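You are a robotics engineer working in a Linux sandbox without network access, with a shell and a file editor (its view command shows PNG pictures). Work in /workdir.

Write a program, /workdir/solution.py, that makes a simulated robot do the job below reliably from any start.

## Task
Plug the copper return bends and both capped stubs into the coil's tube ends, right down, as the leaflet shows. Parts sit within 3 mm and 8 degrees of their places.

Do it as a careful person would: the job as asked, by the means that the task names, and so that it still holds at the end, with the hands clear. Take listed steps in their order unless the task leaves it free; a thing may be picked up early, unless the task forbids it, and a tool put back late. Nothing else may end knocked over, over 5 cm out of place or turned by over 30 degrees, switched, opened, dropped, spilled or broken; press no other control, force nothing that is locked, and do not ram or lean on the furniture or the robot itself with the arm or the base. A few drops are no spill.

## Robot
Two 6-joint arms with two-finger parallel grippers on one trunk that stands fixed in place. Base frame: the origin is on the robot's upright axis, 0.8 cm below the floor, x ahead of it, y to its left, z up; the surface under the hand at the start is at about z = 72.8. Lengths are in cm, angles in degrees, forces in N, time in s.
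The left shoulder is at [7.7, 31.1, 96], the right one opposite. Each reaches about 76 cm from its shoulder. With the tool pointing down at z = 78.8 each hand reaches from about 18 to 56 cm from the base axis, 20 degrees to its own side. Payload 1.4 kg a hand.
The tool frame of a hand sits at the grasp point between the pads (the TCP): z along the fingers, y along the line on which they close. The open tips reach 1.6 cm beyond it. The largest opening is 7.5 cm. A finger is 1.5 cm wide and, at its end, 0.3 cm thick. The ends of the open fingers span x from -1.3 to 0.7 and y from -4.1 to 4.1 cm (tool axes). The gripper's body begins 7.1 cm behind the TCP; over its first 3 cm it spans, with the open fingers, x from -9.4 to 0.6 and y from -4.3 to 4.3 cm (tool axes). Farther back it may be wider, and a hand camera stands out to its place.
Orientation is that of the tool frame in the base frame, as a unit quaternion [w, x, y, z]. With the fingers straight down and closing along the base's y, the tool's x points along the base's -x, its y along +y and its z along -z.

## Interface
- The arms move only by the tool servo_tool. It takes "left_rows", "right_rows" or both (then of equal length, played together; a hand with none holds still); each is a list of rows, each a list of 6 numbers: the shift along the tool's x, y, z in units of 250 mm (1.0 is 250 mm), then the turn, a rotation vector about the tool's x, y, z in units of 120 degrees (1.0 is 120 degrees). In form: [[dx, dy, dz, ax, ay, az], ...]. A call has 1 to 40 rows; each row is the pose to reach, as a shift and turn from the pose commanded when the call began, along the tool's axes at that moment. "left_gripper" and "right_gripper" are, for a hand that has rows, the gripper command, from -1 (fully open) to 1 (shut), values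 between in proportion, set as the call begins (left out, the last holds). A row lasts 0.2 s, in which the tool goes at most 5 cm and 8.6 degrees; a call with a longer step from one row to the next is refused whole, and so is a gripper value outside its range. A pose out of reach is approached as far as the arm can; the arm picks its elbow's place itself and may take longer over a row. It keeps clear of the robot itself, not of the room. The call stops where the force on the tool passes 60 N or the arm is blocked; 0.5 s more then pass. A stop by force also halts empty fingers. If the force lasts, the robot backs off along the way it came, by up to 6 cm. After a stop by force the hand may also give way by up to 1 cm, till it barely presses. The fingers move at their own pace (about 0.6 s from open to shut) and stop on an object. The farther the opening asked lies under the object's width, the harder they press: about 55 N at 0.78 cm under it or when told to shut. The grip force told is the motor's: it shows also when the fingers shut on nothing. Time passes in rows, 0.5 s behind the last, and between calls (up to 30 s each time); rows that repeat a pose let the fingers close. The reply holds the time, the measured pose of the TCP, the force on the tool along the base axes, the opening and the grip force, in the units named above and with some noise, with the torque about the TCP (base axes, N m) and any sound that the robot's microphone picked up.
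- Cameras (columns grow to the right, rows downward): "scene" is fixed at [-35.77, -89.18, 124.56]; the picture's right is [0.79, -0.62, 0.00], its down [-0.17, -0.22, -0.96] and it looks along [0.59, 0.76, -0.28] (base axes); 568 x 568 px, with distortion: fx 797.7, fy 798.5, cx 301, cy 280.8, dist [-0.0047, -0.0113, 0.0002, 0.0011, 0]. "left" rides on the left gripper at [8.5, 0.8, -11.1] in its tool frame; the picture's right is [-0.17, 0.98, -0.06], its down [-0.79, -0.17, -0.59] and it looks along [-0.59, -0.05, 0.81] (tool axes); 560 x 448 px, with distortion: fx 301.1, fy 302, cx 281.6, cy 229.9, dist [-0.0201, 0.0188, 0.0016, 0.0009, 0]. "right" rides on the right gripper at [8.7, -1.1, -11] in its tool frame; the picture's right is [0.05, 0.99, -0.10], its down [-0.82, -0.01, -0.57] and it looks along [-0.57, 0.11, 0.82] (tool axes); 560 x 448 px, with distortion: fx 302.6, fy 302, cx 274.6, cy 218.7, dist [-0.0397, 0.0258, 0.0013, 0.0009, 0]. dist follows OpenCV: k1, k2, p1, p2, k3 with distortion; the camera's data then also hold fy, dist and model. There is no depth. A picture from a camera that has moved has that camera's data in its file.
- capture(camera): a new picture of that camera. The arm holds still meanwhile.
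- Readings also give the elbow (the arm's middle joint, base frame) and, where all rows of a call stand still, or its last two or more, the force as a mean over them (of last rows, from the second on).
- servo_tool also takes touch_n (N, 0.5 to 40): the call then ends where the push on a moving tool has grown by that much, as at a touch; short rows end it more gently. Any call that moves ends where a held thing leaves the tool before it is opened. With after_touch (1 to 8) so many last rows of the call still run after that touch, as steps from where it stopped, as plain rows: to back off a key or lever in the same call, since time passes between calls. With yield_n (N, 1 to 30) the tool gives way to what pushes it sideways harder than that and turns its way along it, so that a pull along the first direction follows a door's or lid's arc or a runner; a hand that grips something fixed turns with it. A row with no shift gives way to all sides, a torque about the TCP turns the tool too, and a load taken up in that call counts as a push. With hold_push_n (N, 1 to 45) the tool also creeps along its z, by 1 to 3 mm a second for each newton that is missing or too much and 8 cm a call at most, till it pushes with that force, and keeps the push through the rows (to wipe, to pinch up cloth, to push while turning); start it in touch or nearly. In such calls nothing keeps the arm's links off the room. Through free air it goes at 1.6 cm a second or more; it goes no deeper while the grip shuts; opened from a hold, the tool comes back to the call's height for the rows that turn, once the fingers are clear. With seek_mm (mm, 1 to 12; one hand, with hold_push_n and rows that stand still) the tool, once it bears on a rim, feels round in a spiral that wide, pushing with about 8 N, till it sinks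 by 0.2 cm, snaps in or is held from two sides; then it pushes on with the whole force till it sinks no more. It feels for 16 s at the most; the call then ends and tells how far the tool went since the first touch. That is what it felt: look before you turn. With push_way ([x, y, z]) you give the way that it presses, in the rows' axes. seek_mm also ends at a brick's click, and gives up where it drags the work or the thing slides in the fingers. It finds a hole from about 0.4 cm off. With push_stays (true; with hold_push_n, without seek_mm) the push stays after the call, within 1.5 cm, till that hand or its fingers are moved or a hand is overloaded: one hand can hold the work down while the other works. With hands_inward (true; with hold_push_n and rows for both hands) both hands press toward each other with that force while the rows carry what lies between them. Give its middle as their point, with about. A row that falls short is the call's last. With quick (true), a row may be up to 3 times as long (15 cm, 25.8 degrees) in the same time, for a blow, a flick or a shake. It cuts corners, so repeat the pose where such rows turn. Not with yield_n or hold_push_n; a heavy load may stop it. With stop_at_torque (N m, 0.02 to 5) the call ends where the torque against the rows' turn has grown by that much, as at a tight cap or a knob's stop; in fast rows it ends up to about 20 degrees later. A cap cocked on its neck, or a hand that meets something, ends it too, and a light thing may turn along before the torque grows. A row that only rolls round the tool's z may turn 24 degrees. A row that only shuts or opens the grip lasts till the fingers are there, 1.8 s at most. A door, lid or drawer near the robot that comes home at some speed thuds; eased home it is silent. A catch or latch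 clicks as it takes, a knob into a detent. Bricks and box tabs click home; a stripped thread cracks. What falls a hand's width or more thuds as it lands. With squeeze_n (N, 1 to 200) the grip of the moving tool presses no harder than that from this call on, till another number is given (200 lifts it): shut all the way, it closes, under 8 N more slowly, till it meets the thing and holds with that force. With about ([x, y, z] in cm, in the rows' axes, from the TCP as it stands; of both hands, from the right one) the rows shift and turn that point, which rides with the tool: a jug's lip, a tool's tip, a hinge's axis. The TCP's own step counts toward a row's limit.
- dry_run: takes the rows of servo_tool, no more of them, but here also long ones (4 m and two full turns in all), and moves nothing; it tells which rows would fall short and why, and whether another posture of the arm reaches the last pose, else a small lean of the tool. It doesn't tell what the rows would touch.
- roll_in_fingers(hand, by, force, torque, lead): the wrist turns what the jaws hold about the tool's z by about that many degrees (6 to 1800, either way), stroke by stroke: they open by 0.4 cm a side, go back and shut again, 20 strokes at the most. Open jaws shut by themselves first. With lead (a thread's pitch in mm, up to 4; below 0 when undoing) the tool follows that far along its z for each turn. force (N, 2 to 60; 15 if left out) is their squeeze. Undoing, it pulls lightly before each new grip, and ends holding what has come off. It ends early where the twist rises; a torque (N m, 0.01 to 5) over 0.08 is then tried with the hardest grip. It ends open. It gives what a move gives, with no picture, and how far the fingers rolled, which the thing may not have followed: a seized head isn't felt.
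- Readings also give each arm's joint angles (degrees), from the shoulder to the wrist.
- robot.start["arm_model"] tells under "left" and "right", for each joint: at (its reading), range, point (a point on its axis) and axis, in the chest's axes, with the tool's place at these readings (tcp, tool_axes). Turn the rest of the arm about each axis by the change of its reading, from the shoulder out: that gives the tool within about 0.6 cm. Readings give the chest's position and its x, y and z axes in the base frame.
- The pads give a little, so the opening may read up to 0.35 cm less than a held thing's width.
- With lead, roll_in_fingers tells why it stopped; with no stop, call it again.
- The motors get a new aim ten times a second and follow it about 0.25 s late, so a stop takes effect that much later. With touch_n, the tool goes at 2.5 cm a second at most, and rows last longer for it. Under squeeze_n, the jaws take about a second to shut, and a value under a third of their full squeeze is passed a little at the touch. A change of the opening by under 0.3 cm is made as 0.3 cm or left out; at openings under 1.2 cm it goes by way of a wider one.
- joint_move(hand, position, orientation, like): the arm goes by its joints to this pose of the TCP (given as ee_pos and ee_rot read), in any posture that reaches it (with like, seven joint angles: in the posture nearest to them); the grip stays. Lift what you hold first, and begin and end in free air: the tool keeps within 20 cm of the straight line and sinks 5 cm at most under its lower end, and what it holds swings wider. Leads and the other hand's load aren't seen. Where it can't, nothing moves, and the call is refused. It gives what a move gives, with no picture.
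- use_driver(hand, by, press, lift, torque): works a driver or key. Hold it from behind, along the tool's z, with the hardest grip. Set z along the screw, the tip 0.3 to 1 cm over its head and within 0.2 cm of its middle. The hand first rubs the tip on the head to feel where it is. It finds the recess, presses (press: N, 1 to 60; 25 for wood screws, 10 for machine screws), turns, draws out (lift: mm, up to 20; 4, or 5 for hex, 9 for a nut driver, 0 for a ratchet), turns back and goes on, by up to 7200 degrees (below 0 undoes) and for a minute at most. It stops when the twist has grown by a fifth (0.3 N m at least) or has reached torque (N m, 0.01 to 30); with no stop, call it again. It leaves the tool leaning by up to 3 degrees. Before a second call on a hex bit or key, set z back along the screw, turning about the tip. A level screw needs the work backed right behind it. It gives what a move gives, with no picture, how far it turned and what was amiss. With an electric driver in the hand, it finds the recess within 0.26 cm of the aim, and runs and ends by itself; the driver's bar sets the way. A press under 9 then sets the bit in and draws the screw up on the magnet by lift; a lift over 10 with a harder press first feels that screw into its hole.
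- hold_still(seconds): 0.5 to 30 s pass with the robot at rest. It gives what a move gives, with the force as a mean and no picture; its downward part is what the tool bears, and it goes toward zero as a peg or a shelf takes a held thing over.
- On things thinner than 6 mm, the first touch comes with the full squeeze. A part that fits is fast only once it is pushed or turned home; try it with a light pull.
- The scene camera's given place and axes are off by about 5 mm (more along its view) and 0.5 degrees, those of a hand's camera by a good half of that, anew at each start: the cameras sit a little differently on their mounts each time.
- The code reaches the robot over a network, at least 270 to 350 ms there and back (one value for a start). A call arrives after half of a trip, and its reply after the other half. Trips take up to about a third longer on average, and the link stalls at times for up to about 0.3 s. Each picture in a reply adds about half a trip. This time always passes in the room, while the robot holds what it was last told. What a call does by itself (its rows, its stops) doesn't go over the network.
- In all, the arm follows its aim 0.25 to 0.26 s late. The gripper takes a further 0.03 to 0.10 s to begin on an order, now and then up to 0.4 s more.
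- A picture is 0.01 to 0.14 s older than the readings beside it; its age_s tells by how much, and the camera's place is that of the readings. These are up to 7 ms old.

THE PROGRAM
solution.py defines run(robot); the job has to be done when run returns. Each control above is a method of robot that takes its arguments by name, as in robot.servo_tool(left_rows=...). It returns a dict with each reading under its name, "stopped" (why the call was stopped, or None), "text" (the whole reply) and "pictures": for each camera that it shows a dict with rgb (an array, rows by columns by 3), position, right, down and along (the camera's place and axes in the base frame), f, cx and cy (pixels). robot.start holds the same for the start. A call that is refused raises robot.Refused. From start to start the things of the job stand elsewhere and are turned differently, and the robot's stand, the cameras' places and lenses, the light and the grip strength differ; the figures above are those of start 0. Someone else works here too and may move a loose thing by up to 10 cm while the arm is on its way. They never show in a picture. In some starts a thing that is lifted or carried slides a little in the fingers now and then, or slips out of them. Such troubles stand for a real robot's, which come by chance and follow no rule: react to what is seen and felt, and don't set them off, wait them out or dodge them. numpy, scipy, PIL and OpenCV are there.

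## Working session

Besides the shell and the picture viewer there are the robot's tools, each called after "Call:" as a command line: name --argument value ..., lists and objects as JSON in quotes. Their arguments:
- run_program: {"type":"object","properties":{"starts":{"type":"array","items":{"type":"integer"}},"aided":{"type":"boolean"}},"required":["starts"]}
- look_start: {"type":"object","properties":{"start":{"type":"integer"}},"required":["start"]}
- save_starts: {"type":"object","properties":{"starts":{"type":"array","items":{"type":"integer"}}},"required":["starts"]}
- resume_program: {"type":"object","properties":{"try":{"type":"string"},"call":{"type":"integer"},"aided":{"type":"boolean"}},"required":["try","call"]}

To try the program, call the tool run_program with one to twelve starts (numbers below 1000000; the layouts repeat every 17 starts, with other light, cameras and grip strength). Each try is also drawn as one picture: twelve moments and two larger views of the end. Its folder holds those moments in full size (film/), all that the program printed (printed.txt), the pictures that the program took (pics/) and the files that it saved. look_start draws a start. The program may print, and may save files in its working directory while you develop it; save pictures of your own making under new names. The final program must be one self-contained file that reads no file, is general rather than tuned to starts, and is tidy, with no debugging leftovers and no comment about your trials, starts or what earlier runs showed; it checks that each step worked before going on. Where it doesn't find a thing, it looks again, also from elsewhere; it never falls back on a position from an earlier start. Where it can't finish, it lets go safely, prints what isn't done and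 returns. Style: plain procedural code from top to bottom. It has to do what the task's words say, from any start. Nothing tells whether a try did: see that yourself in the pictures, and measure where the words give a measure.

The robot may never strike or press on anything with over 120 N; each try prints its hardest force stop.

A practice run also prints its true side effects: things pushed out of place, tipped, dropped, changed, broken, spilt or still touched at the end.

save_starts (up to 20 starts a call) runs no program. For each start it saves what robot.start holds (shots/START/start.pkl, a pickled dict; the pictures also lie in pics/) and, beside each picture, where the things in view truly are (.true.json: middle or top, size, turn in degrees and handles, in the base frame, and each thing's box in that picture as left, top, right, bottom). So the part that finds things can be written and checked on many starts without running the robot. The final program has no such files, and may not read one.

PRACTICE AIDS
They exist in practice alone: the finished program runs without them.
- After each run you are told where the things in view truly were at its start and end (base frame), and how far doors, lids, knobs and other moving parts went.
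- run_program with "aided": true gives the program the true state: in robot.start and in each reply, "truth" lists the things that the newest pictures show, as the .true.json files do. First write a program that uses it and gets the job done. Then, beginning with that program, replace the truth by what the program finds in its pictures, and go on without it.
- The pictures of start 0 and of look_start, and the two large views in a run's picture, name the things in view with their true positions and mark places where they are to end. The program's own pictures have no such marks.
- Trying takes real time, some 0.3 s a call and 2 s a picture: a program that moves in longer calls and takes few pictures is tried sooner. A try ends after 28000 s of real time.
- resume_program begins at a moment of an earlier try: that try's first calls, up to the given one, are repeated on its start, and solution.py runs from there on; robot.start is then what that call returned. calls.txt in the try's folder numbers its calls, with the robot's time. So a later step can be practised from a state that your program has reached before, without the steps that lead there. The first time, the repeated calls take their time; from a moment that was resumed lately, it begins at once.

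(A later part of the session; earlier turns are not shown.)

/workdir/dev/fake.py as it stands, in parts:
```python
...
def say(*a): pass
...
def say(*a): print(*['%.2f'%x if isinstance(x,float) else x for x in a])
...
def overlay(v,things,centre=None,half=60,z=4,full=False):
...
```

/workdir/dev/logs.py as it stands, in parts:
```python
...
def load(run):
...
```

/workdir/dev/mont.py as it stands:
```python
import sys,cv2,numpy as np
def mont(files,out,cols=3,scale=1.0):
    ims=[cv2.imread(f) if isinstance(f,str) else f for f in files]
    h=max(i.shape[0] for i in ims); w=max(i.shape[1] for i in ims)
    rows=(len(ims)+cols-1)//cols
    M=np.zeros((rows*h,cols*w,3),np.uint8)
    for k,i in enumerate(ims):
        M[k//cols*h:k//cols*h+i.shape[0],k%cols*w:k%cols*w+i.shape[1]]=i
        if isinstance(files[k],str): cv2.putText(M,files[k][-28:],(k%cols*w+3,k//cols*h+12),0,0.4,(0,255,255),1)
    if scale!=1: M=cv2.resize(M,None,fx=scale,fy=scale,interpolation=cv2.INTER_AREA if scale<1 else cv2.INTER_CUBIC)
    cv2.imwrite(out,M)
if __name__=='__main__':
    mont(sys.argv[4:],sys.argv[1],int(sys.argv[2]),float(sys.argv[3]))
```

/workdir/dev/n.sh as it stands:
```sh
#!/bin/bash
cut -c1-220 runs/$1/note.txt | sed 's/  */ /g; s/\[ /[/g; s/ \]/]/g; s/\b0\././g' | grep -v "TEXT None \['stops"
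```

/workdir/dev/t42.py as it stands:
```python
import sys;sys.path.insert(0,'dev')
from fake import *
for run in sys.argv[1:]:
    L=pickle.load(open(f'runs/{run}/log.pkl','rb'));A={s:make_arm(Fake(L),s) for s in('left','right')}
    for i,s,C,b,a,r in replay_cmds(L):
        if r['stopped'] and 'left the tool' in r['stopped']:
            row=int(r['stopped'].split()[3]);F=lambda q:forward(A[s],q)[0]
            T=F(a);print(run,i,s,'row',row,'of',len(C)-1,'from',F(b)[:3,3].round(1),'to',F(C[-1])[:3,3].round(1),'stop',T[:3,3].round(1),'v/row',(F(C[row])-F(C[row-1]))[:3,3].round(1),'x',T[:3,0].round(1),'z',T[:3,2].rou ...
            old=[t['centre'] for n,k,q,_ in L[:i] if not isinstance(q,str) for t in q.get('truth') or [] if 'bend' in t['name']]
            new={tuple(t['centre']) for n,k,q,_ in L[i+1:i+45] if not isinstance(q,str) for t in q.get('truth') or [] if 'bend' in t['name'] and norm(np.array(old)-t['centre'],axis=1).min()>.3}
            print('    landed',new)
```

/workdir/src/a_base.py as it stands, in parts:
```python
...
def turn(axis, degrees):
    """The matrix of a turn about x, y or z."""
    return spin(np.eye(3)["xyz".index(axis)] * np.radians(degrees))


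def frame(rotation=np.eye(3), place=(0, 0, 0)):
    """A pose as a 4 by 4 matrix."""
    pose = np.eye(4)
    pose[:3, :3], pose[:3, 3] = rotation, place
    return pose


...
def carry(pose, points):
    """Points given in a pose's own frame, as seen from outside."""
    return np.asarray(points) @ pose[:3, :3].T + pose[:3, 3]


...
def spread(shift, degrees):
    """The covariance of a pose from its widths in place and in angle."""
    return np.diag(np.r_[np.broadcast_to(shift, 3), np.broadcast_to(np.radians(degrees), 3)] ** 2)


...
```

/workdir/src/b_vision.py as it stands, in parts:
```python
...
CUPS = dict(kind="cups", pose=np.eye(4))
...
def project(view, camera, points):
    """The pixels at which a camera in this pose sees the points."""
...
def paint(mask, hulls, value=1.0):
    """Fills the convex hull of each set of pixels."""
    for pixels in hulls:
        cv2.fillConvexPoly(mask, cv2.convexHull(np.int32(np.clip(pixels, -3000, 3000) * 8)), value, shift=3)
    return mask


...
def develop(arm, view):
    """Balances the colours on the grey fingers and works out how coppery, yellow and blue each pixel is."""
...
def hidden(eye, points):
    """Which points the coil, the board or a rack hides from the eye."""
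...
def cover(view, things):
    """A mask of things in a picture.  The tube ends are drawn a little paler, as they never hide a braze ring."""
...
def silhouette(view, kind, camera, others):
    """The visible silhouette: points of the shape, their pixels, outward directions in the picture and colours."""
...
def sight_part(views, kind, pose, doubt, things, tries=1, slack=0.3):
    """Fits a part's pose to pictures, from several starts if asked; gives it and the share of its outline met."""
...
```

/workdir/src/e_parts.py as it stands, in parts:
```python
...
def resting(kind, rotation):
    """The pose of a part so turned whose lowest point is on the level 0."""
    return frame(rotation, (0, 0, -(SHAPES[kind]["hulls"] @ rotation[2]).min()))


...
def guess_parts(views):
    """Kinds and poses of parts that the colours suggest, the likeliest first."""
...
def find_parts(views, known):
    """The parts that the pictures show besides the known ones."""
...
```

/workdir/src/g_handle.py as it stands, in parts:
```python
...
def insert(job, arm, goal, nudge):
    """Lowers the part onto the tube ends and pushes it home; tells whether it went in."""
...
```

```bash
cd /workdir && cat dev/k.py dev/w.sh; grep -E "FOUND|PLAN|SETBACK|PUT|TEXT|grip " runs/020_start104/note.txt | sed 's/, -12.5\], 1.0//g' | cut -c1-300 | head -40
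```

```text
# k.py RUN call... : overlays of kept sightings
import sys;sys.path.insert(0,'dev')
from fake import *
run=sys.argv[1];K=pickle.load(open(f'runs/{run}/kept.pkl','rb'));ims=[]
raw=os.environ.get('RAW')
for c in map(int,sys.argv[2:]):
    for call,tag,kind,V,P in K:
        if call==c:
            for v in V:
                v['hand']=np.float32(np.unpackbits(v['hand']).reshape(v['rgb'].shape[:2]))
                h=int(4.2*300/norm(carry(P,[0,0,2])-v['camera'][:3,3]))
                im=overlay(v,[(kind,P)][:0 if raw else 1],centre=project(v,v['camera'],carry(P,[0,0,2 if kind=='bend' else 3.5])),half=h,z=190/h)
                im=cv2.resize(im,(380,380));cv2.putText(im,f'{c} {tag}',(4,16),0,0.5,(0,255,255));ims.append(im)
while len(ims)%4: ims.append(np.zeros_like(ims[0]))
cv2.imwrite('v/a.png',np.vstack([np.hstack(ims[i:i+4]) for i in range(0,len(ims),4)]))
#!/bin/bash
# w.sh RUN from to [pattern-to-drop]
dev/n.sh $1 | awk -F'[][]' -v a=$2 -v b=$3 '$2>=a && $2<=b' | grep -v "trim\|errors${4:+\\|$4}" | dev/sq | cut -c1-150
[75] FOUND ('b', [-14.5, -26.3, 0.95) ('y', [-10.7, -15.9, 0.74) ('b', [2.4, 23.0, 0.94) ('b', [-7.1, 23.1, 0.95) ('b', [-2.4, 23.1, 0.94) ('b', [-11.8, 23.0, 0.96) ('b', [2.3, -23.0, 0.96) ('b', [-9.2, -27.9, 0.88) ('b', [-11.0, -32.9, -13.4], 1.0, 0.78)
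[75] PLAN 0 bend left [ -7.  23. -12.] 1.00 (24, 12, 0, 1.3) 1.17 1.06
[86] grip 1.16 [ 0.12  0.01  0.11 -0.01  0.12 -0.19]
[91] TEXT stopped in row 1 (left hand): the held thing left the tool; the commanded pose is now the measured one []
[93] SETBACK the part slipped out of the fingers
[132] FOUND ('b', [-14.5, -26.3, 0.96) ('y', [-10.5, -15.9, 0.79) ('b', [2.3, 23.1, 0.93) ('b', [-11.9, 23.1, 0.95) ('b', [2.3, -23.0, 0.95) ('b', [-9.3, -27.8, 0.91) ('b', [-11.0, -33.1, -13.4], 1.0, 0.9)
[132] FOUND ('b', [-14.5, -26.3, 0.96) ('y', [-10.5, -15.9, 0.79) ('b', [2.3, 23.1, 0.93) ('b', [-11.9, 23.1, 0.95) ('b', [2.3, -23.0, 0.95) ('b', [-9.3, -27.8, 0.91) ('b', [-11.0, -33.1, -13.4], 1.0, 0.9)
[166] FOUND ('b', [-14.5, -26.3, 0.96) ('y', [-10.4, -15.9, 0.85) ('b', [2.3, 23.2, 0.93) ('b', [-9.3, -27.8, 0.91) ('b', [2.3, -23.1, 0.91) ('b', [-11.9, 23.1, 0.88) ('b', [-11.0, -33.1, -13.4], 1.0, 0.91)
[166] FOUND ('b', [-14.5, -26.3, 0.96) ('y', [-10.4, -15.9, 0.85) ('b', [2.3, 23.2, 0.93) ('b', [-9.3, -27.8, 0.91) ('b', [2.3, -23.1, 0.91) ('b', [-11.9, 23.1, 0.88) ('b', [-11.0, -33.1, -13.4], 1.0, 0.91)
[166] PLAN 0 bend left [  2.  23. -12.] 1.00 (24, 27, 0, 1.2) 1.30 0.84
[177] grip 1.18 [ 0.09  0.16 -0.17 -0.21  0.15 -0.19]
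[205] PLAN 1 bend right [  2. -23. -12.] 1.00 (-24, 27, 0, 1.2) 1.35 1.20
[217] grip 1.18 [ 0.05  0.09  0.   -0.01 -0.07  0.15]
[260] PLAN 2 bend right [ -9. -28. -12.] 1.00 (-24, -3, 0, 1.5) 1.31 1.66
[271] grip 1.22 [ 0.08 -0.02  0.09 -0.21 -0.16 -0.09]
[297] PLAN 3 bend left [-12.  23. -12.] 1.00 (0, 27, 0, 1.4) 1.04 1.53
[310] grip 1.04 [ 0.09 -0.1   0.07  0.19 -0.09 -0.04]
[336] PLAN 4 bend right [-11. -33. -13.] 1.00 (-24, 12, 0, 1.3) 1.04 1.65
[348] grip 1.18 [ 0.17 -0.04  0.04 -0.13  0.54  0.12]
[376] SETBACK no part for the next place was found
[416] FOUND ('b', [-14.4, -26.5, 0.9) ('y', [-10.5, -15.9, 0.82) ('b', [-2.6, 23.1, 0.57)
[416] FOUND ('b', [-14.4, -26.5, 0.9) ('y', [-10.5, -15.9, 0.82) ('b', [-2.6, 23.1, 0.57)
[450] FOUND ('b', [-14.5, -26.4, 0.93) ('y', [-10.5, -15.9, 0.87) ('b', [-2.9, 22.7, 0.58)
[450] FOUND ('b', [-14.5, -26.4, 0.93) ('y', [-10.5, -15.9, 0.87) ('b', [-2.9, 22.7, 0.58)
[450] PLAN 5 bend left [ -3.  23. -12.] 1.00 (36, 12, 0, 1.2) 5.02 1.37
[455] SETBACK a part is not where it was seen
[494] FOUND ('b', [-14.5, -26.4, 0.93) ('y', [-10.6, -16.0, 0.8) ('b', [-2.5, 23.2, 0.53)
[494] FOUND ('b', [-14.5, -26.4, 0.93) ('y', [-10.6, -16.0, 0.8) ('b', [-2.5, 23.2, 0.53)
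[528] FOUND ('b', [-14.5, -26.4, 0.94) ('y', [-10.6, -15.9, 0.8)
[528] FOUND ('b', [-14.5, -26.4, 0.94) ('y', [-10.6, -15.9, 0.8)
[528] SETBACK no part for the next place was found
[566] FOUND ('b', [-14.5, -26.3, 0.96) ('y', [-10.6, -15.9, 0.79)
[566] FOUND ('b', [-14.5, -26.3, 0.96) ('y', [-10.6, -15.9, 0.79)
[600] FOUND ('b', [-14.6, -26.3, 0.96) ('y', [-10.6, -15.9, 0.79)
[600] FOUND ('b', [-14.6, -26.3, 0.96) ('y', [-10.6, -15.9, 0.79)
[600] SETBACK no part for the next place was found
[638] FOUND ('b', [-14.5, -26.3, 0.95) ('y', [-10.5, -16.0, 0.79)
[638] FOUND ('b', [-14.5, -26.3, 0.95) ('y', [-10.5, -16.0, 0.79)
[672] FOUND ('b', [-14.5, -26.3, 0.95) ('y', [-10.5, -15.9, 0.85)
[672] FOUND ('b', [-14.5, -26.3, 0.95) ('y', [-10.5, -15.9, 0.85)
```

View /workdir/runs/020_start104/film.png

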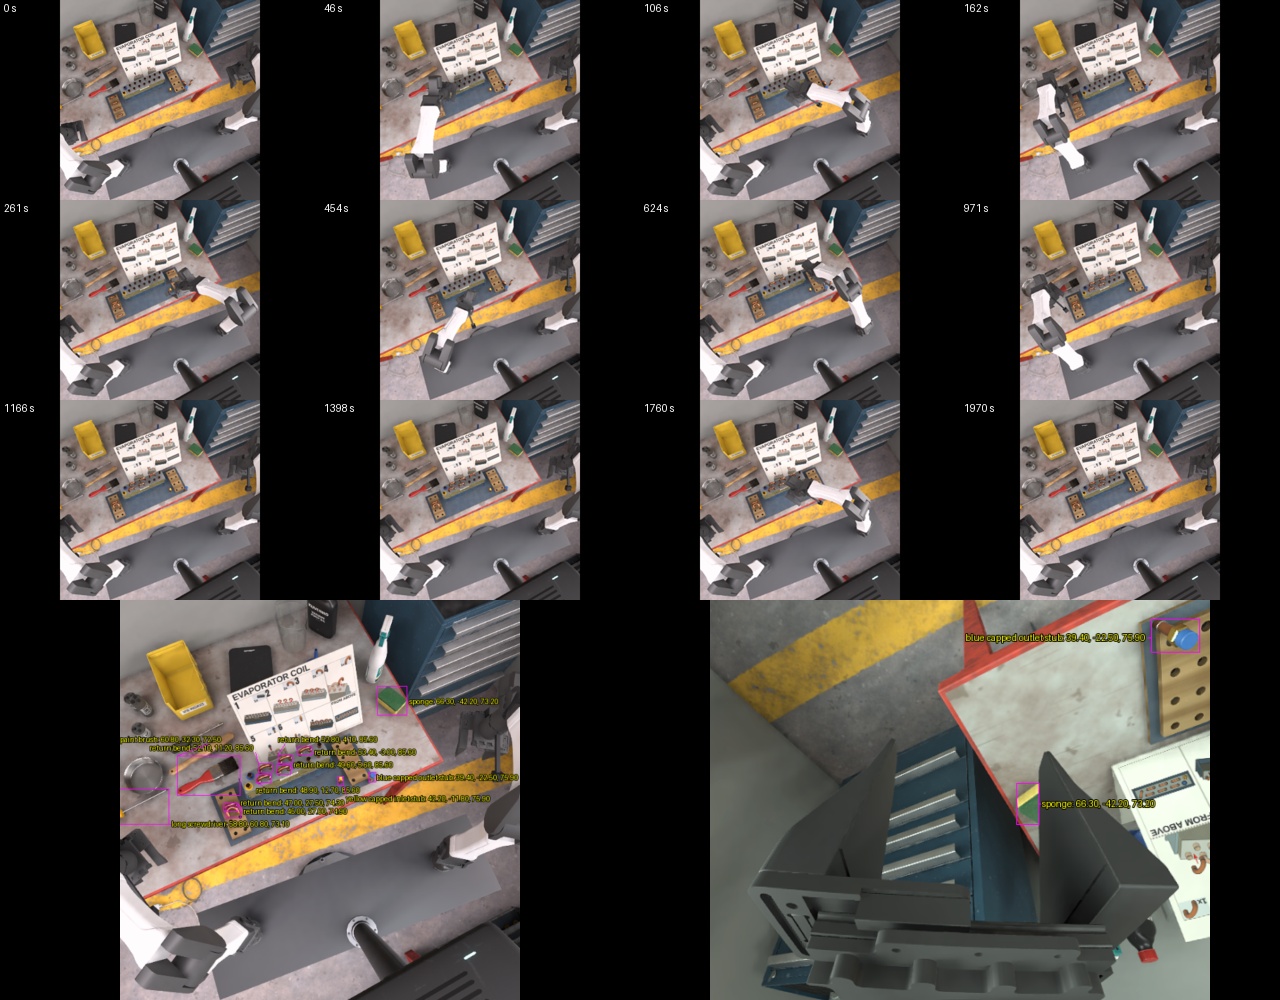

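```bash
cd /workdir && ls runs/020_start104; cat > dev/sv.py <<'EOF'
# sv.py RUN N x y z : crops of survey N round a point
import sys;sys.path.insert(0,'dev')
from fake import *
def survey_views(run,n):
    V,A=pickle.load(open(f'runs/{run}/views{n or ""}.pkl','rb'));A['left']['partner'],A['right']['partner']=A['right'],A['left']
    for s,v in V: develop(A[s],v);v['side']=s;v['slack']=0
    return [v for s,v in V],A
def crops(V,p,things=(),n=8,r=5.5,size=300):
    ims=[]
    for v in V:
        c=project(v,v['camera'],p)
        if 20<c[0]<540 and 20<c[1]<430 and v['hand'][int(c[1]),int(c[0])]==0 and not hidden(v['camera'][:3,3],p[None])[0]:
            h=int(r*300/norm(p-v['camera'][:3,3]));ims.append(cv2.resize(overlay(v,things,centre=c,half=h,z=size/2/h),(size,size)))
    ims=ims[:n]
    while len(ims)%4: ims.append(np.zeros_like(ims[0]))
    cv2.imwrite('v/a.png',np.vstack([np.hstack(ims[i:i+4]) for i in range(0,len(ims),4)]))
if __name__=='__main__':
    V,A=survey_views(sys.argv[1],int(sys.argv[2]));crops(V,np.array(list(map(float,sys.argv[3:6]))))
EOF
python3 dev/sv.py 020_start104 3 -3.5 23 -10.5; python3 dev/t42.py 2>&1 | tail -12; grep -B3 "held thing left" runs/020_*/note.txt | cut -c1-150
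```

```text
calls.txt
film
film.png
kept.pkl
log.pkl
note.txt
pics
printed.txt
solution.py
views.pkl
views1.pkl
views10.pkl
views11.pkl
views12.pkl
views13.pkl
views14.pkl
views15.pkl
views16.pkl
views17.pkl
views18.pkl
views19.pkl
views2.pkl
views20.pkl
views21.pkl
views22.pkl
views23.pkl
views24.pkl
views3.pkl
views4.pkl
views5.pkl
views6.pkl
views7.pkl
views8.pkl
views9.pkl
runs/020_start104/note.txt-[84] part 1 [-0.06 -0.01 -0.01 -0.04] 0.95
runs/020_start104/note.txt-[86] grip 1.16 [ 0.12  0.01  0.11 -0.01  0.12 -0.19]
runs/020_start104/note.txt-[90] pull [0.27 0.3  0.39 0.89] 1.50
runs/020_start104/note.txt:[91] TEXT stopped in row 1 (left hand): the held thing left the tool; the commanded pose is now the measured one []
--
runs/020_start107/note.txt-[221]     trim [ 0.   -0.    0.    0.6  -0.53 -0.  ] [-0.12 -0.13  0.08  0.55 -0.51 -0.05]
runs/020_start107/note.txt-[223] grip 1.19 [-0.13 -0.06  0.02 -0.16  0.22 -0.07]
runs/020_start107/note.txt-[227] pull [0.19 0.4  0.31 1.01] 1.50
runs/020_start107/note.txt:[228] TEXT stopped in row 1 (left hand): the held thing left the tool; the commanded pose is now the measured one []
```

View /workdir/v/a.png

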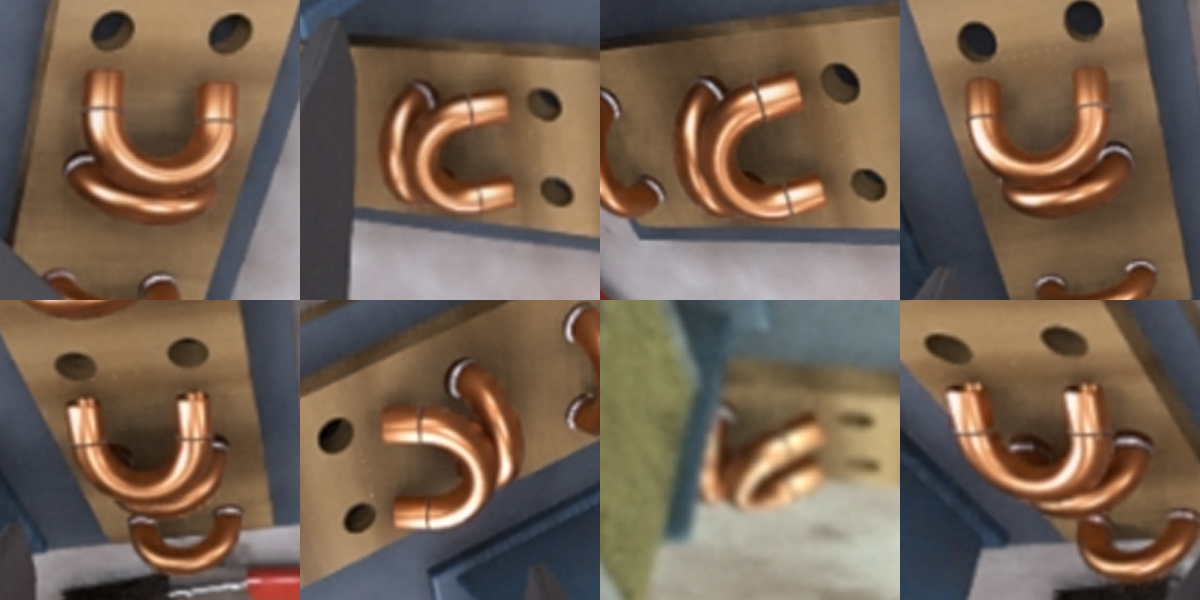

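```bash
cd /workdir && rm -rf runs/020*/pics; cat > dev/t50.py <<'EOF'
import sys,time;sys.path.insert(0,'dev')
import fake
from sv import *
fake.say=lambda *a:None
V,A=survey_views(sys.argv[1],int(sys.argv[2]));t=time.time()
known=find_parts(V,[]);print(len(V),len(known),time.time()-t)
M=[dict(v,hand=np.maximum(v['hand'],cover(v,known))) for v in V]
t=time.time();G=guess_parts(M);print(len(G),time.time()-t)
tried=np.full((1,3),99.);R=[]
for score,kind,pose in G:
    m=carry(pose,[0,0,1.2 if kind=='bend' else 6.3]);ap=norm(tried-m,axis=1)
    if len(tried)<16 and ap.min()>.65 and (ap<2.5).sum()<5:
        tried=np.vstack([tried,m]);t=time.time()
        sh=[v for v in V if len(silhouette(v,kind,inv(pose)@v['camera'],0)[0])>=16]
        if len(sh)<2: continue
        a=sight_part(sh,kind,pose,spread(.7,20),known,1,1.5);p,s=sight_part(sh,kind,pose,spread(.7,20),known,12,1.5);R.append((s,kind,p))
        say(kind,score,m,len(sh),a[1],s,carry(p,[0,0,1.85]),p[:3,2],time.time()-t)
s,k,p=max(R,key=lambda r:r[0]);crops(V,carry(p,[0,0,2]),[(k,p)])
EOF
OMP_NUM_THREADS=1 python3 dev/t50.py 020_start104 1
```

```text
14 7 22.60336422920227
18557 4.241190195083618
bend 0.73 [  9.6  27.3 -12.2] 4 0.47 0.57 [ 11.34  27.27 -11.57] [-0.07  0.99 -0.08] 1.00
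bend 0.70 [  9.6  35.4 -12.2] 3 0.48 0.58 [ 10.6   32.28 -11.27] [ 0.26 -0.95 -0.17] 0.74
bend 0.68 [  9.   27.6 -11.3] 4 0.45 0.49 [ 10.79  27.04 -11.48] [-0.48 -0.88 -0.04] 1.06
bend 0.66 [  9.6  33.9 -12.2] 3 0.43 0.59 [  9.6   33.23 -10.61] [-0.62  0.71  0.33] 0.77
bend 0.66 [  9.6  28.2 -12.2] 5 0.47 0.57 [ 11.15  27.29 -11.44] [-0.07  0.99 -0.1 ] 1.13
bend 0.66 [  9.7   27.76 -11.66] 4 0.33 0.45 [ 11.2   26.91 -11.68] [-0.62 -0.78  0.06] 0.98
bend 0.66 [  9.3  26.7 -12.2] 4 0.35 0.49 [ 11.97  27.45 -12.11] [-0.23  0.97 -0.  ] 0.99
bend 0.64 [ -2.4  23.1 -11.3] 8 0.54 0.56 [ -2.59  23.33 -10.33] [-0.34  0.02  0.94] 1.91
bend 0.63 [  9.5   34.66 -11.66] 3 0.41 0.56 [  9.54  32.66 -10.54] [-0.56  0.77  0.3 ] 0.75
bend 0.62 [  9.   30.6 -11.3] 4 0.52 0.55 [  9.63  32.65 -10.65] [-0.72  0.6   0.36] 0.97
bend 0.61 [  9.   32.1 -12.2] 4 0.51 0.60 [ 10.45  31.66 -11.18] [ 0.31 -0.93 -0.19] 1.02
bend 0.61 [  8.4  31.5 -11.3] 4 0.52 0.59 [ 10.06  31.29 -10.96] [-0.06 -1.    0.02] 0.96
bend 0.60 [  8.1  26.4 -11.3] 4 0.26 0.56 [ 11.29  27.28 -11.51] [-0.06  0.99 -0.08] 0.97
bend 0.59 [  8.4  33.  -12.2] 3 0.43 0.58 [  9.42  32.92 -10.58] [-0.79  0.48  0.39] 0.73
bend 0.59 [  7.8  32.1 -11.3] 4 0.29 0.54 [  9.72  32.75 -10.67] [-0.91  0.07  0.4 ] 0.98
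```

```bash
cd /workdir && sed -i 's/len(tried)<16 /len(tried)<160 /; s/^        say(kind,score/        if s>.6 or m[0]<5: say(len(tried),kind,score/' dev/t50.py; OMP_NUM_THREADS=1 python3 dev/t50.py 020_start104 1
```

```text
14 7 22.547312259674072
18557 4.242138385772705
9 bend 0.64 [ -2.4  23.1 -11.3] 8 0.54 0.56 [ -2.59  23.33 -10.33] [-0.34  0.02  0.94] 1.93
17 bend 0.58 [ -2.8   22.94 -10.76] 9 0.55 0.57 [ -2.55  23.28 -10.36] [-0.37  0.05  0.93] 2.44
18 bend 0.57 [ -2.1   23.57 -11.66] 8 0.48 0.56 [ -2.46  23.31 -10.46] [-0.35  0.01  0.93] 1.93
20 bend 0.57 [  9.6  30.6 -12.2] 4 0.47 0.63 [ 10.38  31.2  -11.22] [-0.09 -0.97  0.22] 0.93
22 bend 0.55 [ -2.7  22.5 -11.3] 8 0.57 0.57 [ -2.53  23.23 -10.41] [-0.37  0.09  0.93] 1.87
23 bend 0.54 [  7.5  32.7 -11.3] 3 0.23 0.60 [ 10.22  31.89 -11.06] [ 0.18 -0.97 -0.13] 0.75
24 bend 0.53 [ -1.8   22.93 -11.66] 7 0.59 0.59 [ -2.59  23.34 -10.31] [-0.35  0.01  0.94] 1.69
37 bend 0.43 [ -3.9  23.4 -10.3] 8 0.40 0.58 [ -2.55  23.32 -10.38] [-0.35  0.01  0.94] 1.91
38 bend 0.43 [ 10.34  33.3  -10.54] 3 0.57 0.63 [  9.12  32.6  -10.35] [-0.82  0.42  0.39] 0.74
40 bend 0.41 [ -4.2  22.8 -10.3] 8 0.37 0.52 [ -2.42  23.66 -10.53] [-0.37  0.37  0.85] 2.03
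41 bend 0.41 [ -3.47  24.95 -11.66] 6 0.47 0.59 [ -2.42  23.55 -10.35] [-0.34  0.61  0.72] 1.65
42 bend 0.40 [ -3.75  21.15 -11.66] 9 0.41 0.57 [ -2.43  22.54 -10.62] [-0.33 -0.59  0.74] 2.28
45 bend 0.36 [ 10.87  32.28 -10.9 ] 4 0.62 0.62 [ 10.39  31.68 -11.23] [-0.04 -1.   -0.01] 1.04
48 bend 0.34 [ -1.2  24.3 -12.2] 7 0.45 0.46 [ -2.88  23.68 -10.89] [0.78 0.55 0.3 ] 1.65
```

View /workdir/v/a.png

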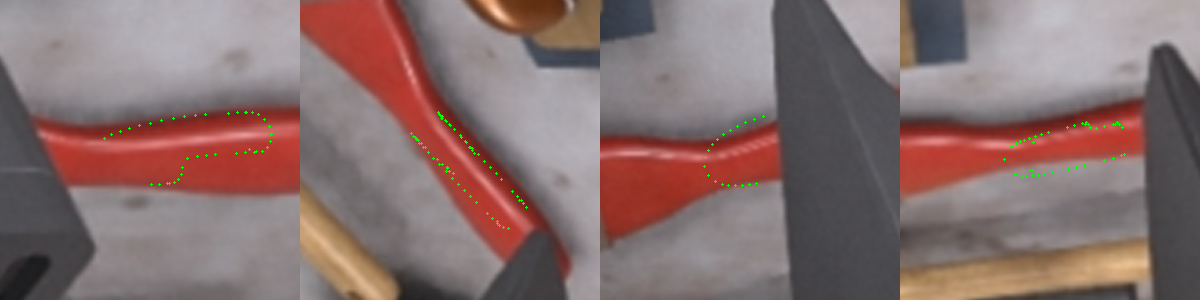

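```bash
cd /workdir && cat > dev/t50.py <<'EOF'
import sys,time;sys.path.insert(0,'dev')
import fake
from sv import *
fake.say=lambda *a:None
V,A=survey_views(sys.argv[1],int(sys.argv[2]));t=time.time()
B=lambda x,y:dict(kind='bend',pose=frame(place=(x,y,-12.5)))
fake.rests=lambda kind:[resting(kind,turn('z',yaw)@turn('y',y)) for y in (45,62) for yaw in range(0,360,12)]
for known in ([B(2.3,23.1),B(-11.9,23.1)],[B(2.3,23.1),B(-11.9,23.1),B(-2.4,23.1)]):
  M=[dict(v,hand=np.maximum(v['hand'],cover(v,known))) for v in V]
  G=[g for g in guess_parts(M) if g[2][1,3]>0];print(len(G))
  tried=np.full((1,3),99.);R=[]
  for score,kind,pose in G:
    m=carry(pose,[0,0,1.2 if kind=='bend' else 6.3]);ap=norm(tried-m,axis=1)
    if len(tried)<160 and ap.min()>.65 and (ap<2.5).sum()<5:
        tried=np.vstack([tried,m]);t=time.time()
        sh=[v for v in V if len(silhouette(v,kind,inv(pose)@v['camera'],0)[0])>=16]
        if len(sh)<2: continue
        a=sight_part(sh,kind,pose,spread(.5,12),known,1,1.5);p,s=sight_part(sh,kind,pose,spread(.5,12),known,8,1.5)
        if m[0]<5:R.append((s,kind,p))
        if s>.6 or m[0]<5: say(len(tried),kind,score,m,pose[:3,2],len(sh),a[1],s,carry(p,[0,0,1.85]),p[:3,2],time.time()-t)
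s,k,p=max(R,key=lambda r:r[0]);crops(V,carry(p,[0,0,2]),[(k,p)],4)
a=cv2.imread('v/a.png');crops([dict(v,rgb=np.uint8(np.clip(v['tones'][...,[0,0,0]],0,1)*255)) for v in V],carry(p,[0,0,2]),[],4);cv2.imwrite('v/a.png',np.vstack([a,cv2.imread('v/a.png')]))
EOF
OMP_NUM_THREADS=1 python3 dev/t50.py 020_start104 1
```

```text
9887
11 bend 0.55 [ -1.63  23.1  -11.25] [-0.71  0.    0.71] 9 0.56 0.56 [ -2.58  23.28 -10.35] [-0.35  0.06  0.93] 1.59
16 bend 0.54 [ -3.14  23.09 -11.25] [ 0.69 -0.15  0.71] 8 0.58 0.58 [ -2.54  23.19 -10.24] [0.21 0.02 0.98] 1.42
22 bend 0.49 [ -3.74  22.79 -11.25] [ 0.69 -0.15  0.71] 8 0.47 0.57 [ -2.58  23.3  -10.35] [-0.34  0.07  0.94] 1.51
23 bend 0.49 [ 10.55  32.06 -12.15] [-0.65 -0.29  0.71] 4 0.61 0.65 [ 10.21  31.34 -11.09] [-0.07 -0.99  0.16] 0.72
25 bend 0.48 [ -1.15  23.66 -11.25] [-0.65 -0.29  0.71] 7 0.45 0.58 [ -2.6   23.37 -10.28] [-0.36  0.04  0.93] 1.24
27 bend 0.47 [ -2.49  22.59 -10.25] [-0.57  0.42  0.71] 9 0.47 0.57 [ -2.55  23.28 -10.37] [-0.37  0.07  0.93] 1.62
29 bend 0.46 [ -1.15  22.54 -11.25] [-0.65  0.29  0.71] 8 0.50 0.56 [ -2.51  23.29 -10.4 ] [-0.38  0.06  0.92] 1.56
36 bend 0.43 [ -3.65  23.66 -11.25] [ 0.65 -0.29  0.71] 8 0.51 0.57 [ -2.62  23.27 -10.31] [-0.32  0.04  0.95] 1.66
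37 bend 0.43 [  8.38  37.02 -12.15] [ 0.47 -0.53  0.71] 4 0.25 0.63 [ 10.25  34.23 -11.11] [ 0.87 -0.39 -0.28] 0.75
38 bend 0.43 [ -4.04  22.79 -10.25] [ 0.69 -0.15  0.71] 8 0.47 0.62 [ -2.54  23.28 -10.2 ] [ 0.13 -0.01  0.99] 1.55
40 bend 0.40 [ -1.03  23.4  -12.15] [-0.71  0.    0.71] 7 0.50 0.57 [ -2.57  23.35 -10.33] [-0.35  0.03  0.94] 1.32
41 bend 0.40 [ -0.99  24.51 -11.25] [-0.57 -0.42  0.71] 7 0.33 0.57 [ -2.54  23.31 -10.37] [-0.35  0.03  0.93] 1.27
45 bend 0.39 [  6.99  34.41 -10.25] [ 0.57 -0.42  0.71] 3 0.12 0.60 [  9.66  33.81 -10.66] [ 0.86 -0.42 -0.3 ] 0.61
47 bend 0.38 [ -4.04  24.76 -10.25] [ 0.07 -0.7   0.71] 6 0.38 0.49 [ -2.26  24.1  -11.55] [ 0.48 -0.21  0.85] 1.13
48 bend 0.38 [ -3.44  25.36 -11.25] [ 0.07 -0.7   0.71] 6 0.44 0.46 [-3.   23.72 -9.7 ] [ 0.25 -0.5   0.83] 1.13
50 bend 0.36 [ -3.46  20.84 -11.25] [-0.07  0.7   0.71] 8 0.34 0.59 [ -2.86  23.1  -10.68] [0.11 0.81 0.57] 1.58
55 bend 0.34 [ -4.04  20.54 -11.25] [0.07 0.7  0.71] 9 0.32 0.40 [ -3.4   21.98 -10.81] [0.36 0.35 0.86] 1.70
8736
10 bend 0.56 [  9.35  32.96 -11.25] [-0.65 -0.29  0.71] 3 0.53 0.60 [  9.28  32.39 -10.48] [-0.77  0.51  0.38] 0.54
20 bend 0.49 [ 10.55  32.06 -12.15] [-0.65 -0.29  0.71] 4 0.61 0.63 [ 10.21  30.95 -11.09] [-0.22 -0.93  0.3 ] 0.80
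23 bend 0.47 [  6.78  33.4  -11.25] [ 0.22 -0.67  0.71] 3 0.22 0.63 [  9.48  33.63 -10.58] [-0.19 -0.98 -0.08] 0.58
30 bend 0.43 [  8.38  37.02 -12.15] [ 0.47 -0.53  0.71] 4 0.25 0.62 [ 10.41  34.27 -11.16] [ 0.91 -0.26 -0.33] 0.71
38 bend 0.36 [ -4.11  23.19 -11.25] [0.57 0.42 0.71] 7 0.51 0.64 [ -4.03  23.05 -10.06] [ 0.78 -0.07  0.62] 1.32
39 bend 0.35 [  6.78  33.4  -10.25] [ 0.22 -0.67  0.71] 3 0.23 0.61 [ 10.04  31.84 -10.92] [ 0.16 -0.98 -0.12] 0.57
```

View /workdir/v/a.png

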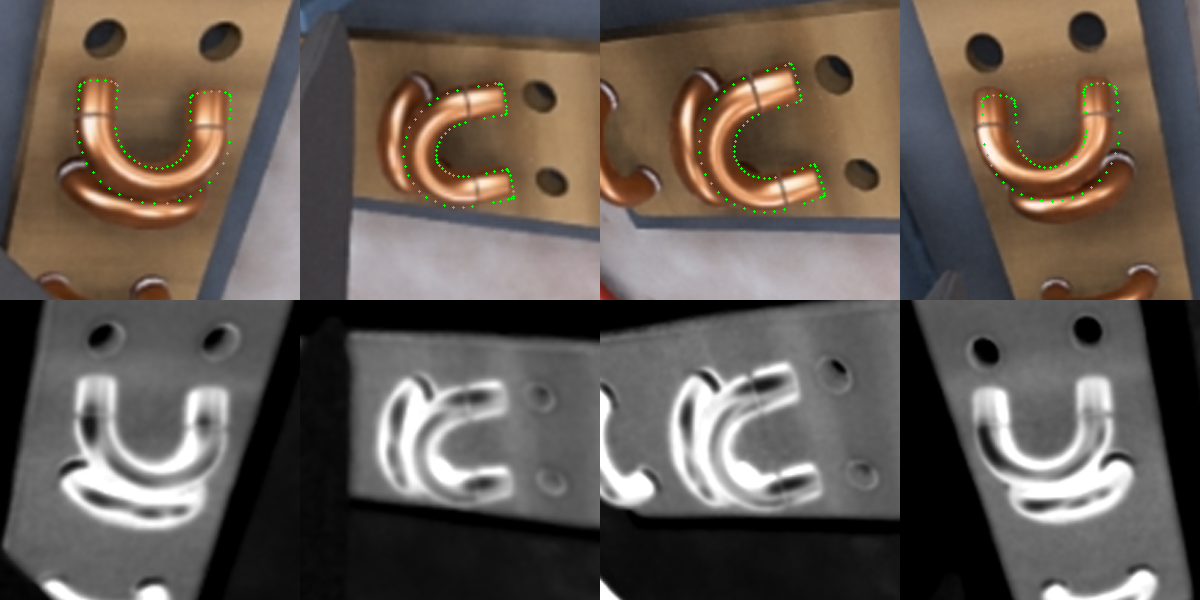

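```bash
cd /workdir && cat dev/t24.py | cut -c1-260; cat dev/p24.sh; cat > dev/t51.py <<'EOF'
import sys,time;sys.path.insert(0,'dev')
import fake
from sv import *
fake.say=lambda *a:None
for f in sorted(glob.glob('runs/01[2346]*/parts.pkl')):
    run=f.split('/')[1];V,A=survey_views(run,0);P=[p for p in pickle.load(open(f,'rb')) if p['kind']=='bend'];a=[];b=[]
    for v in V:
        im=128*(v['light']/128)**(1/2.2);r,g,bl=np.moveaxis(np.log(im+8),-1,0);h=(g-bl)/np.maximum(r-g,.01);t=v['tones'][...,0]>.75
        m=cover(v,P)>0;a+=list(h[m&t&(v['hand']==0)])
        far=cv2.dilate(cover(v,pickle.load(open(f,'rb'))+[CUPS]),np.ones((21,21)))==0
        z=paint(np.zeros_like(v['hand']),[project(v,v['camera'],np.array([(x,y,-12.5) for x in (6,12) for y in (22,42)]))])>0
        if v['side']=='left': b+=list(h[far&t&z])
    print(run[9:],np.percentile(a,[2,10,50]),len(b),np.percentile(b,[50,90,98]) if b else '',end=' | ')
EOF
OMP_NUM_THREADS=1 python3 dev/t51.py
```

```text
import sys,time;sys.path.insert(0,'dev')
import fake
from fake import *
for run in sys.argv[1:]:
    V,A,T=load_survey(run);G=[];fake.say=lambda *a:G.append(a);t0=time.time()
    F=find_parts(V,[]);E=[];O=[]
    if len(F)<9: F+=find_parts(V,F);say('second')
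    pickle.dump(F,open(f'runs/{run}/parts.pkl','wb'))
    for f in F:
        m=carry(f['pose'],[0,0,1.85 if f['kind']=='bend' else 3.45]);t=min(T,key=lambda t:norm(t['mid']-m));e=m-t['mid'];tl=np.degrees(np.arccos(min(1,f['pose'][2,2])));t['hit']=norm(e)<2 or t.get('hit')
        y=f['pose'][:3,1];dy=(np.degrees(np.arctan2(-y[0],y[1]))-t['yaw']+90)%180-90 if f['kind']=='bend' else 0;E.append(np.r_[e,f.get('score',1),f.get('share',1)])
        if norm(e)>.6 or abs(tl-t['tilt'])>5 or abs(dy)>5 or f['kind']!=t['kind']: O.append(('  ',f['kind'],t['mid'].round(),'err',e.round(1),'tilt',int(tl),t['tilt'],'dyaw',int(dy),E[-1][3:]))
    say('==',run[9:],len(F),'fits',len(G),'t',int(time.time()-t0),'extra',*[np.r_[g[2],-g[4],g[3][:2].round()] for g in G if g[0]=='extra'][:2],'min',np.min(E,0)[3:])
    for t in T:
        if not t.get('hit'): O.append(('   MISSED',t['kind'],t['mid'].round(),t['tilt'],np.array([(g[2],g[4]) for g in G if norm(g[3]-t['mid'])<2][:2]).ravel()))
    for o in O[:3]: say(*o)
R=$(ls runs/01[234]_*/views.pkl | cut -d/ -f2); echo $R | xargs -n 8 -P2 sh -c 'OMP_NUM_THREADS=1 python3 dev/t24.py "$@" > /tmp/o_$1.txt 2>&1' _; cat /tmp/o_*.txt | sed 's/  */ /g; s/\b0\././g'; rm /tmp/o_*
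0 [0.55 0.69 0.94] 8644 [0.18 0.24 0.27] | 10 [0.47 0.59 0.73] 184 [0.04 0.14 0.22] | 11 [0.44 0.59 0.73] 5785 [0.05 0.1  0.16] | 12 [0.57 0.71 0.85] 2183 [0.1  0.16 0.31] | 13 [0.44 0.57 0.74] 5036 [0.19 0.23 0.26] | 2 [0.92 1.05 1.19] 36 [0.08 0.18 0.2 ] | 3 [0.53 0.68 0.87] 5854 [0.27 0.33 0.37] | 4 [0.39 0.55 0.72] 3172 [0.05 0.08 0.12] | 6 [0.53 0.69 0.84] 2329 [0.09 0.13 0.18] | 8 [0.55 0.72 0.9 ] 6073 [0.07 0.11 0.14] | 9 [0.69 0.87 1.03] 55 [0.1  0.22 0.25] | 1 [0.72 0.9  1.12] 132 [0.05 0.16 0.27] | 15 [0.77 1.   1.2 ] 1901 [0.27 0.36 0.38] | 16 [0.99 1.22 1.41] 4322 [0.08 0.12 0.15] | 5 [0.65 0.79 0.93] 5533 [0.06 0.1  0.14] | 10 [0.47 0.59 0.73] 324 [0.03 0.1  0.21] | 14 [0.78 0.91 1.12] 34 [0.11 0.18 0.21] | 4 [0.37 0.53 0.71] 3667 [0.05 0.08 0.12] | 7 [0.44 0.63 0.84] 6743 [0.19 0.26 0.3 ] | 18 [0.55 0.72 0.92] 7334 [0.09 0.13 0.17] | 19 [0.79 0.98 1.18] 3658 [0.04 0.06 0.08] | 20 [0.29 0.4  0.52] 31 [0.15 0.28 0.37] | 22 [0.47 0.65 0.85] 3979 [0.06 0.08 0.11] | 24 [0.64 0.73 0.89] 6679 [0.18 0.26 0.3 ] | 26 [0.69 0.82 0.96] 6293 [0.16 0.21 0.24] | 27 [0.44 0.54 0.73] 9298 [0.17 0.22 0.26] | 28 [0.37 0.49 0.66] 8134 [0.25 0.31 0.35] | 31 [0.61 0.75 0.92] 6663 [0.1  0.14 0.17] | 32 [0.46 0.62 0.77] 2286 [0.1  0.18 0.23] | 34 [0.88 1.13 1.38] 8938 [0.27 0.33 0.36] | 
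```

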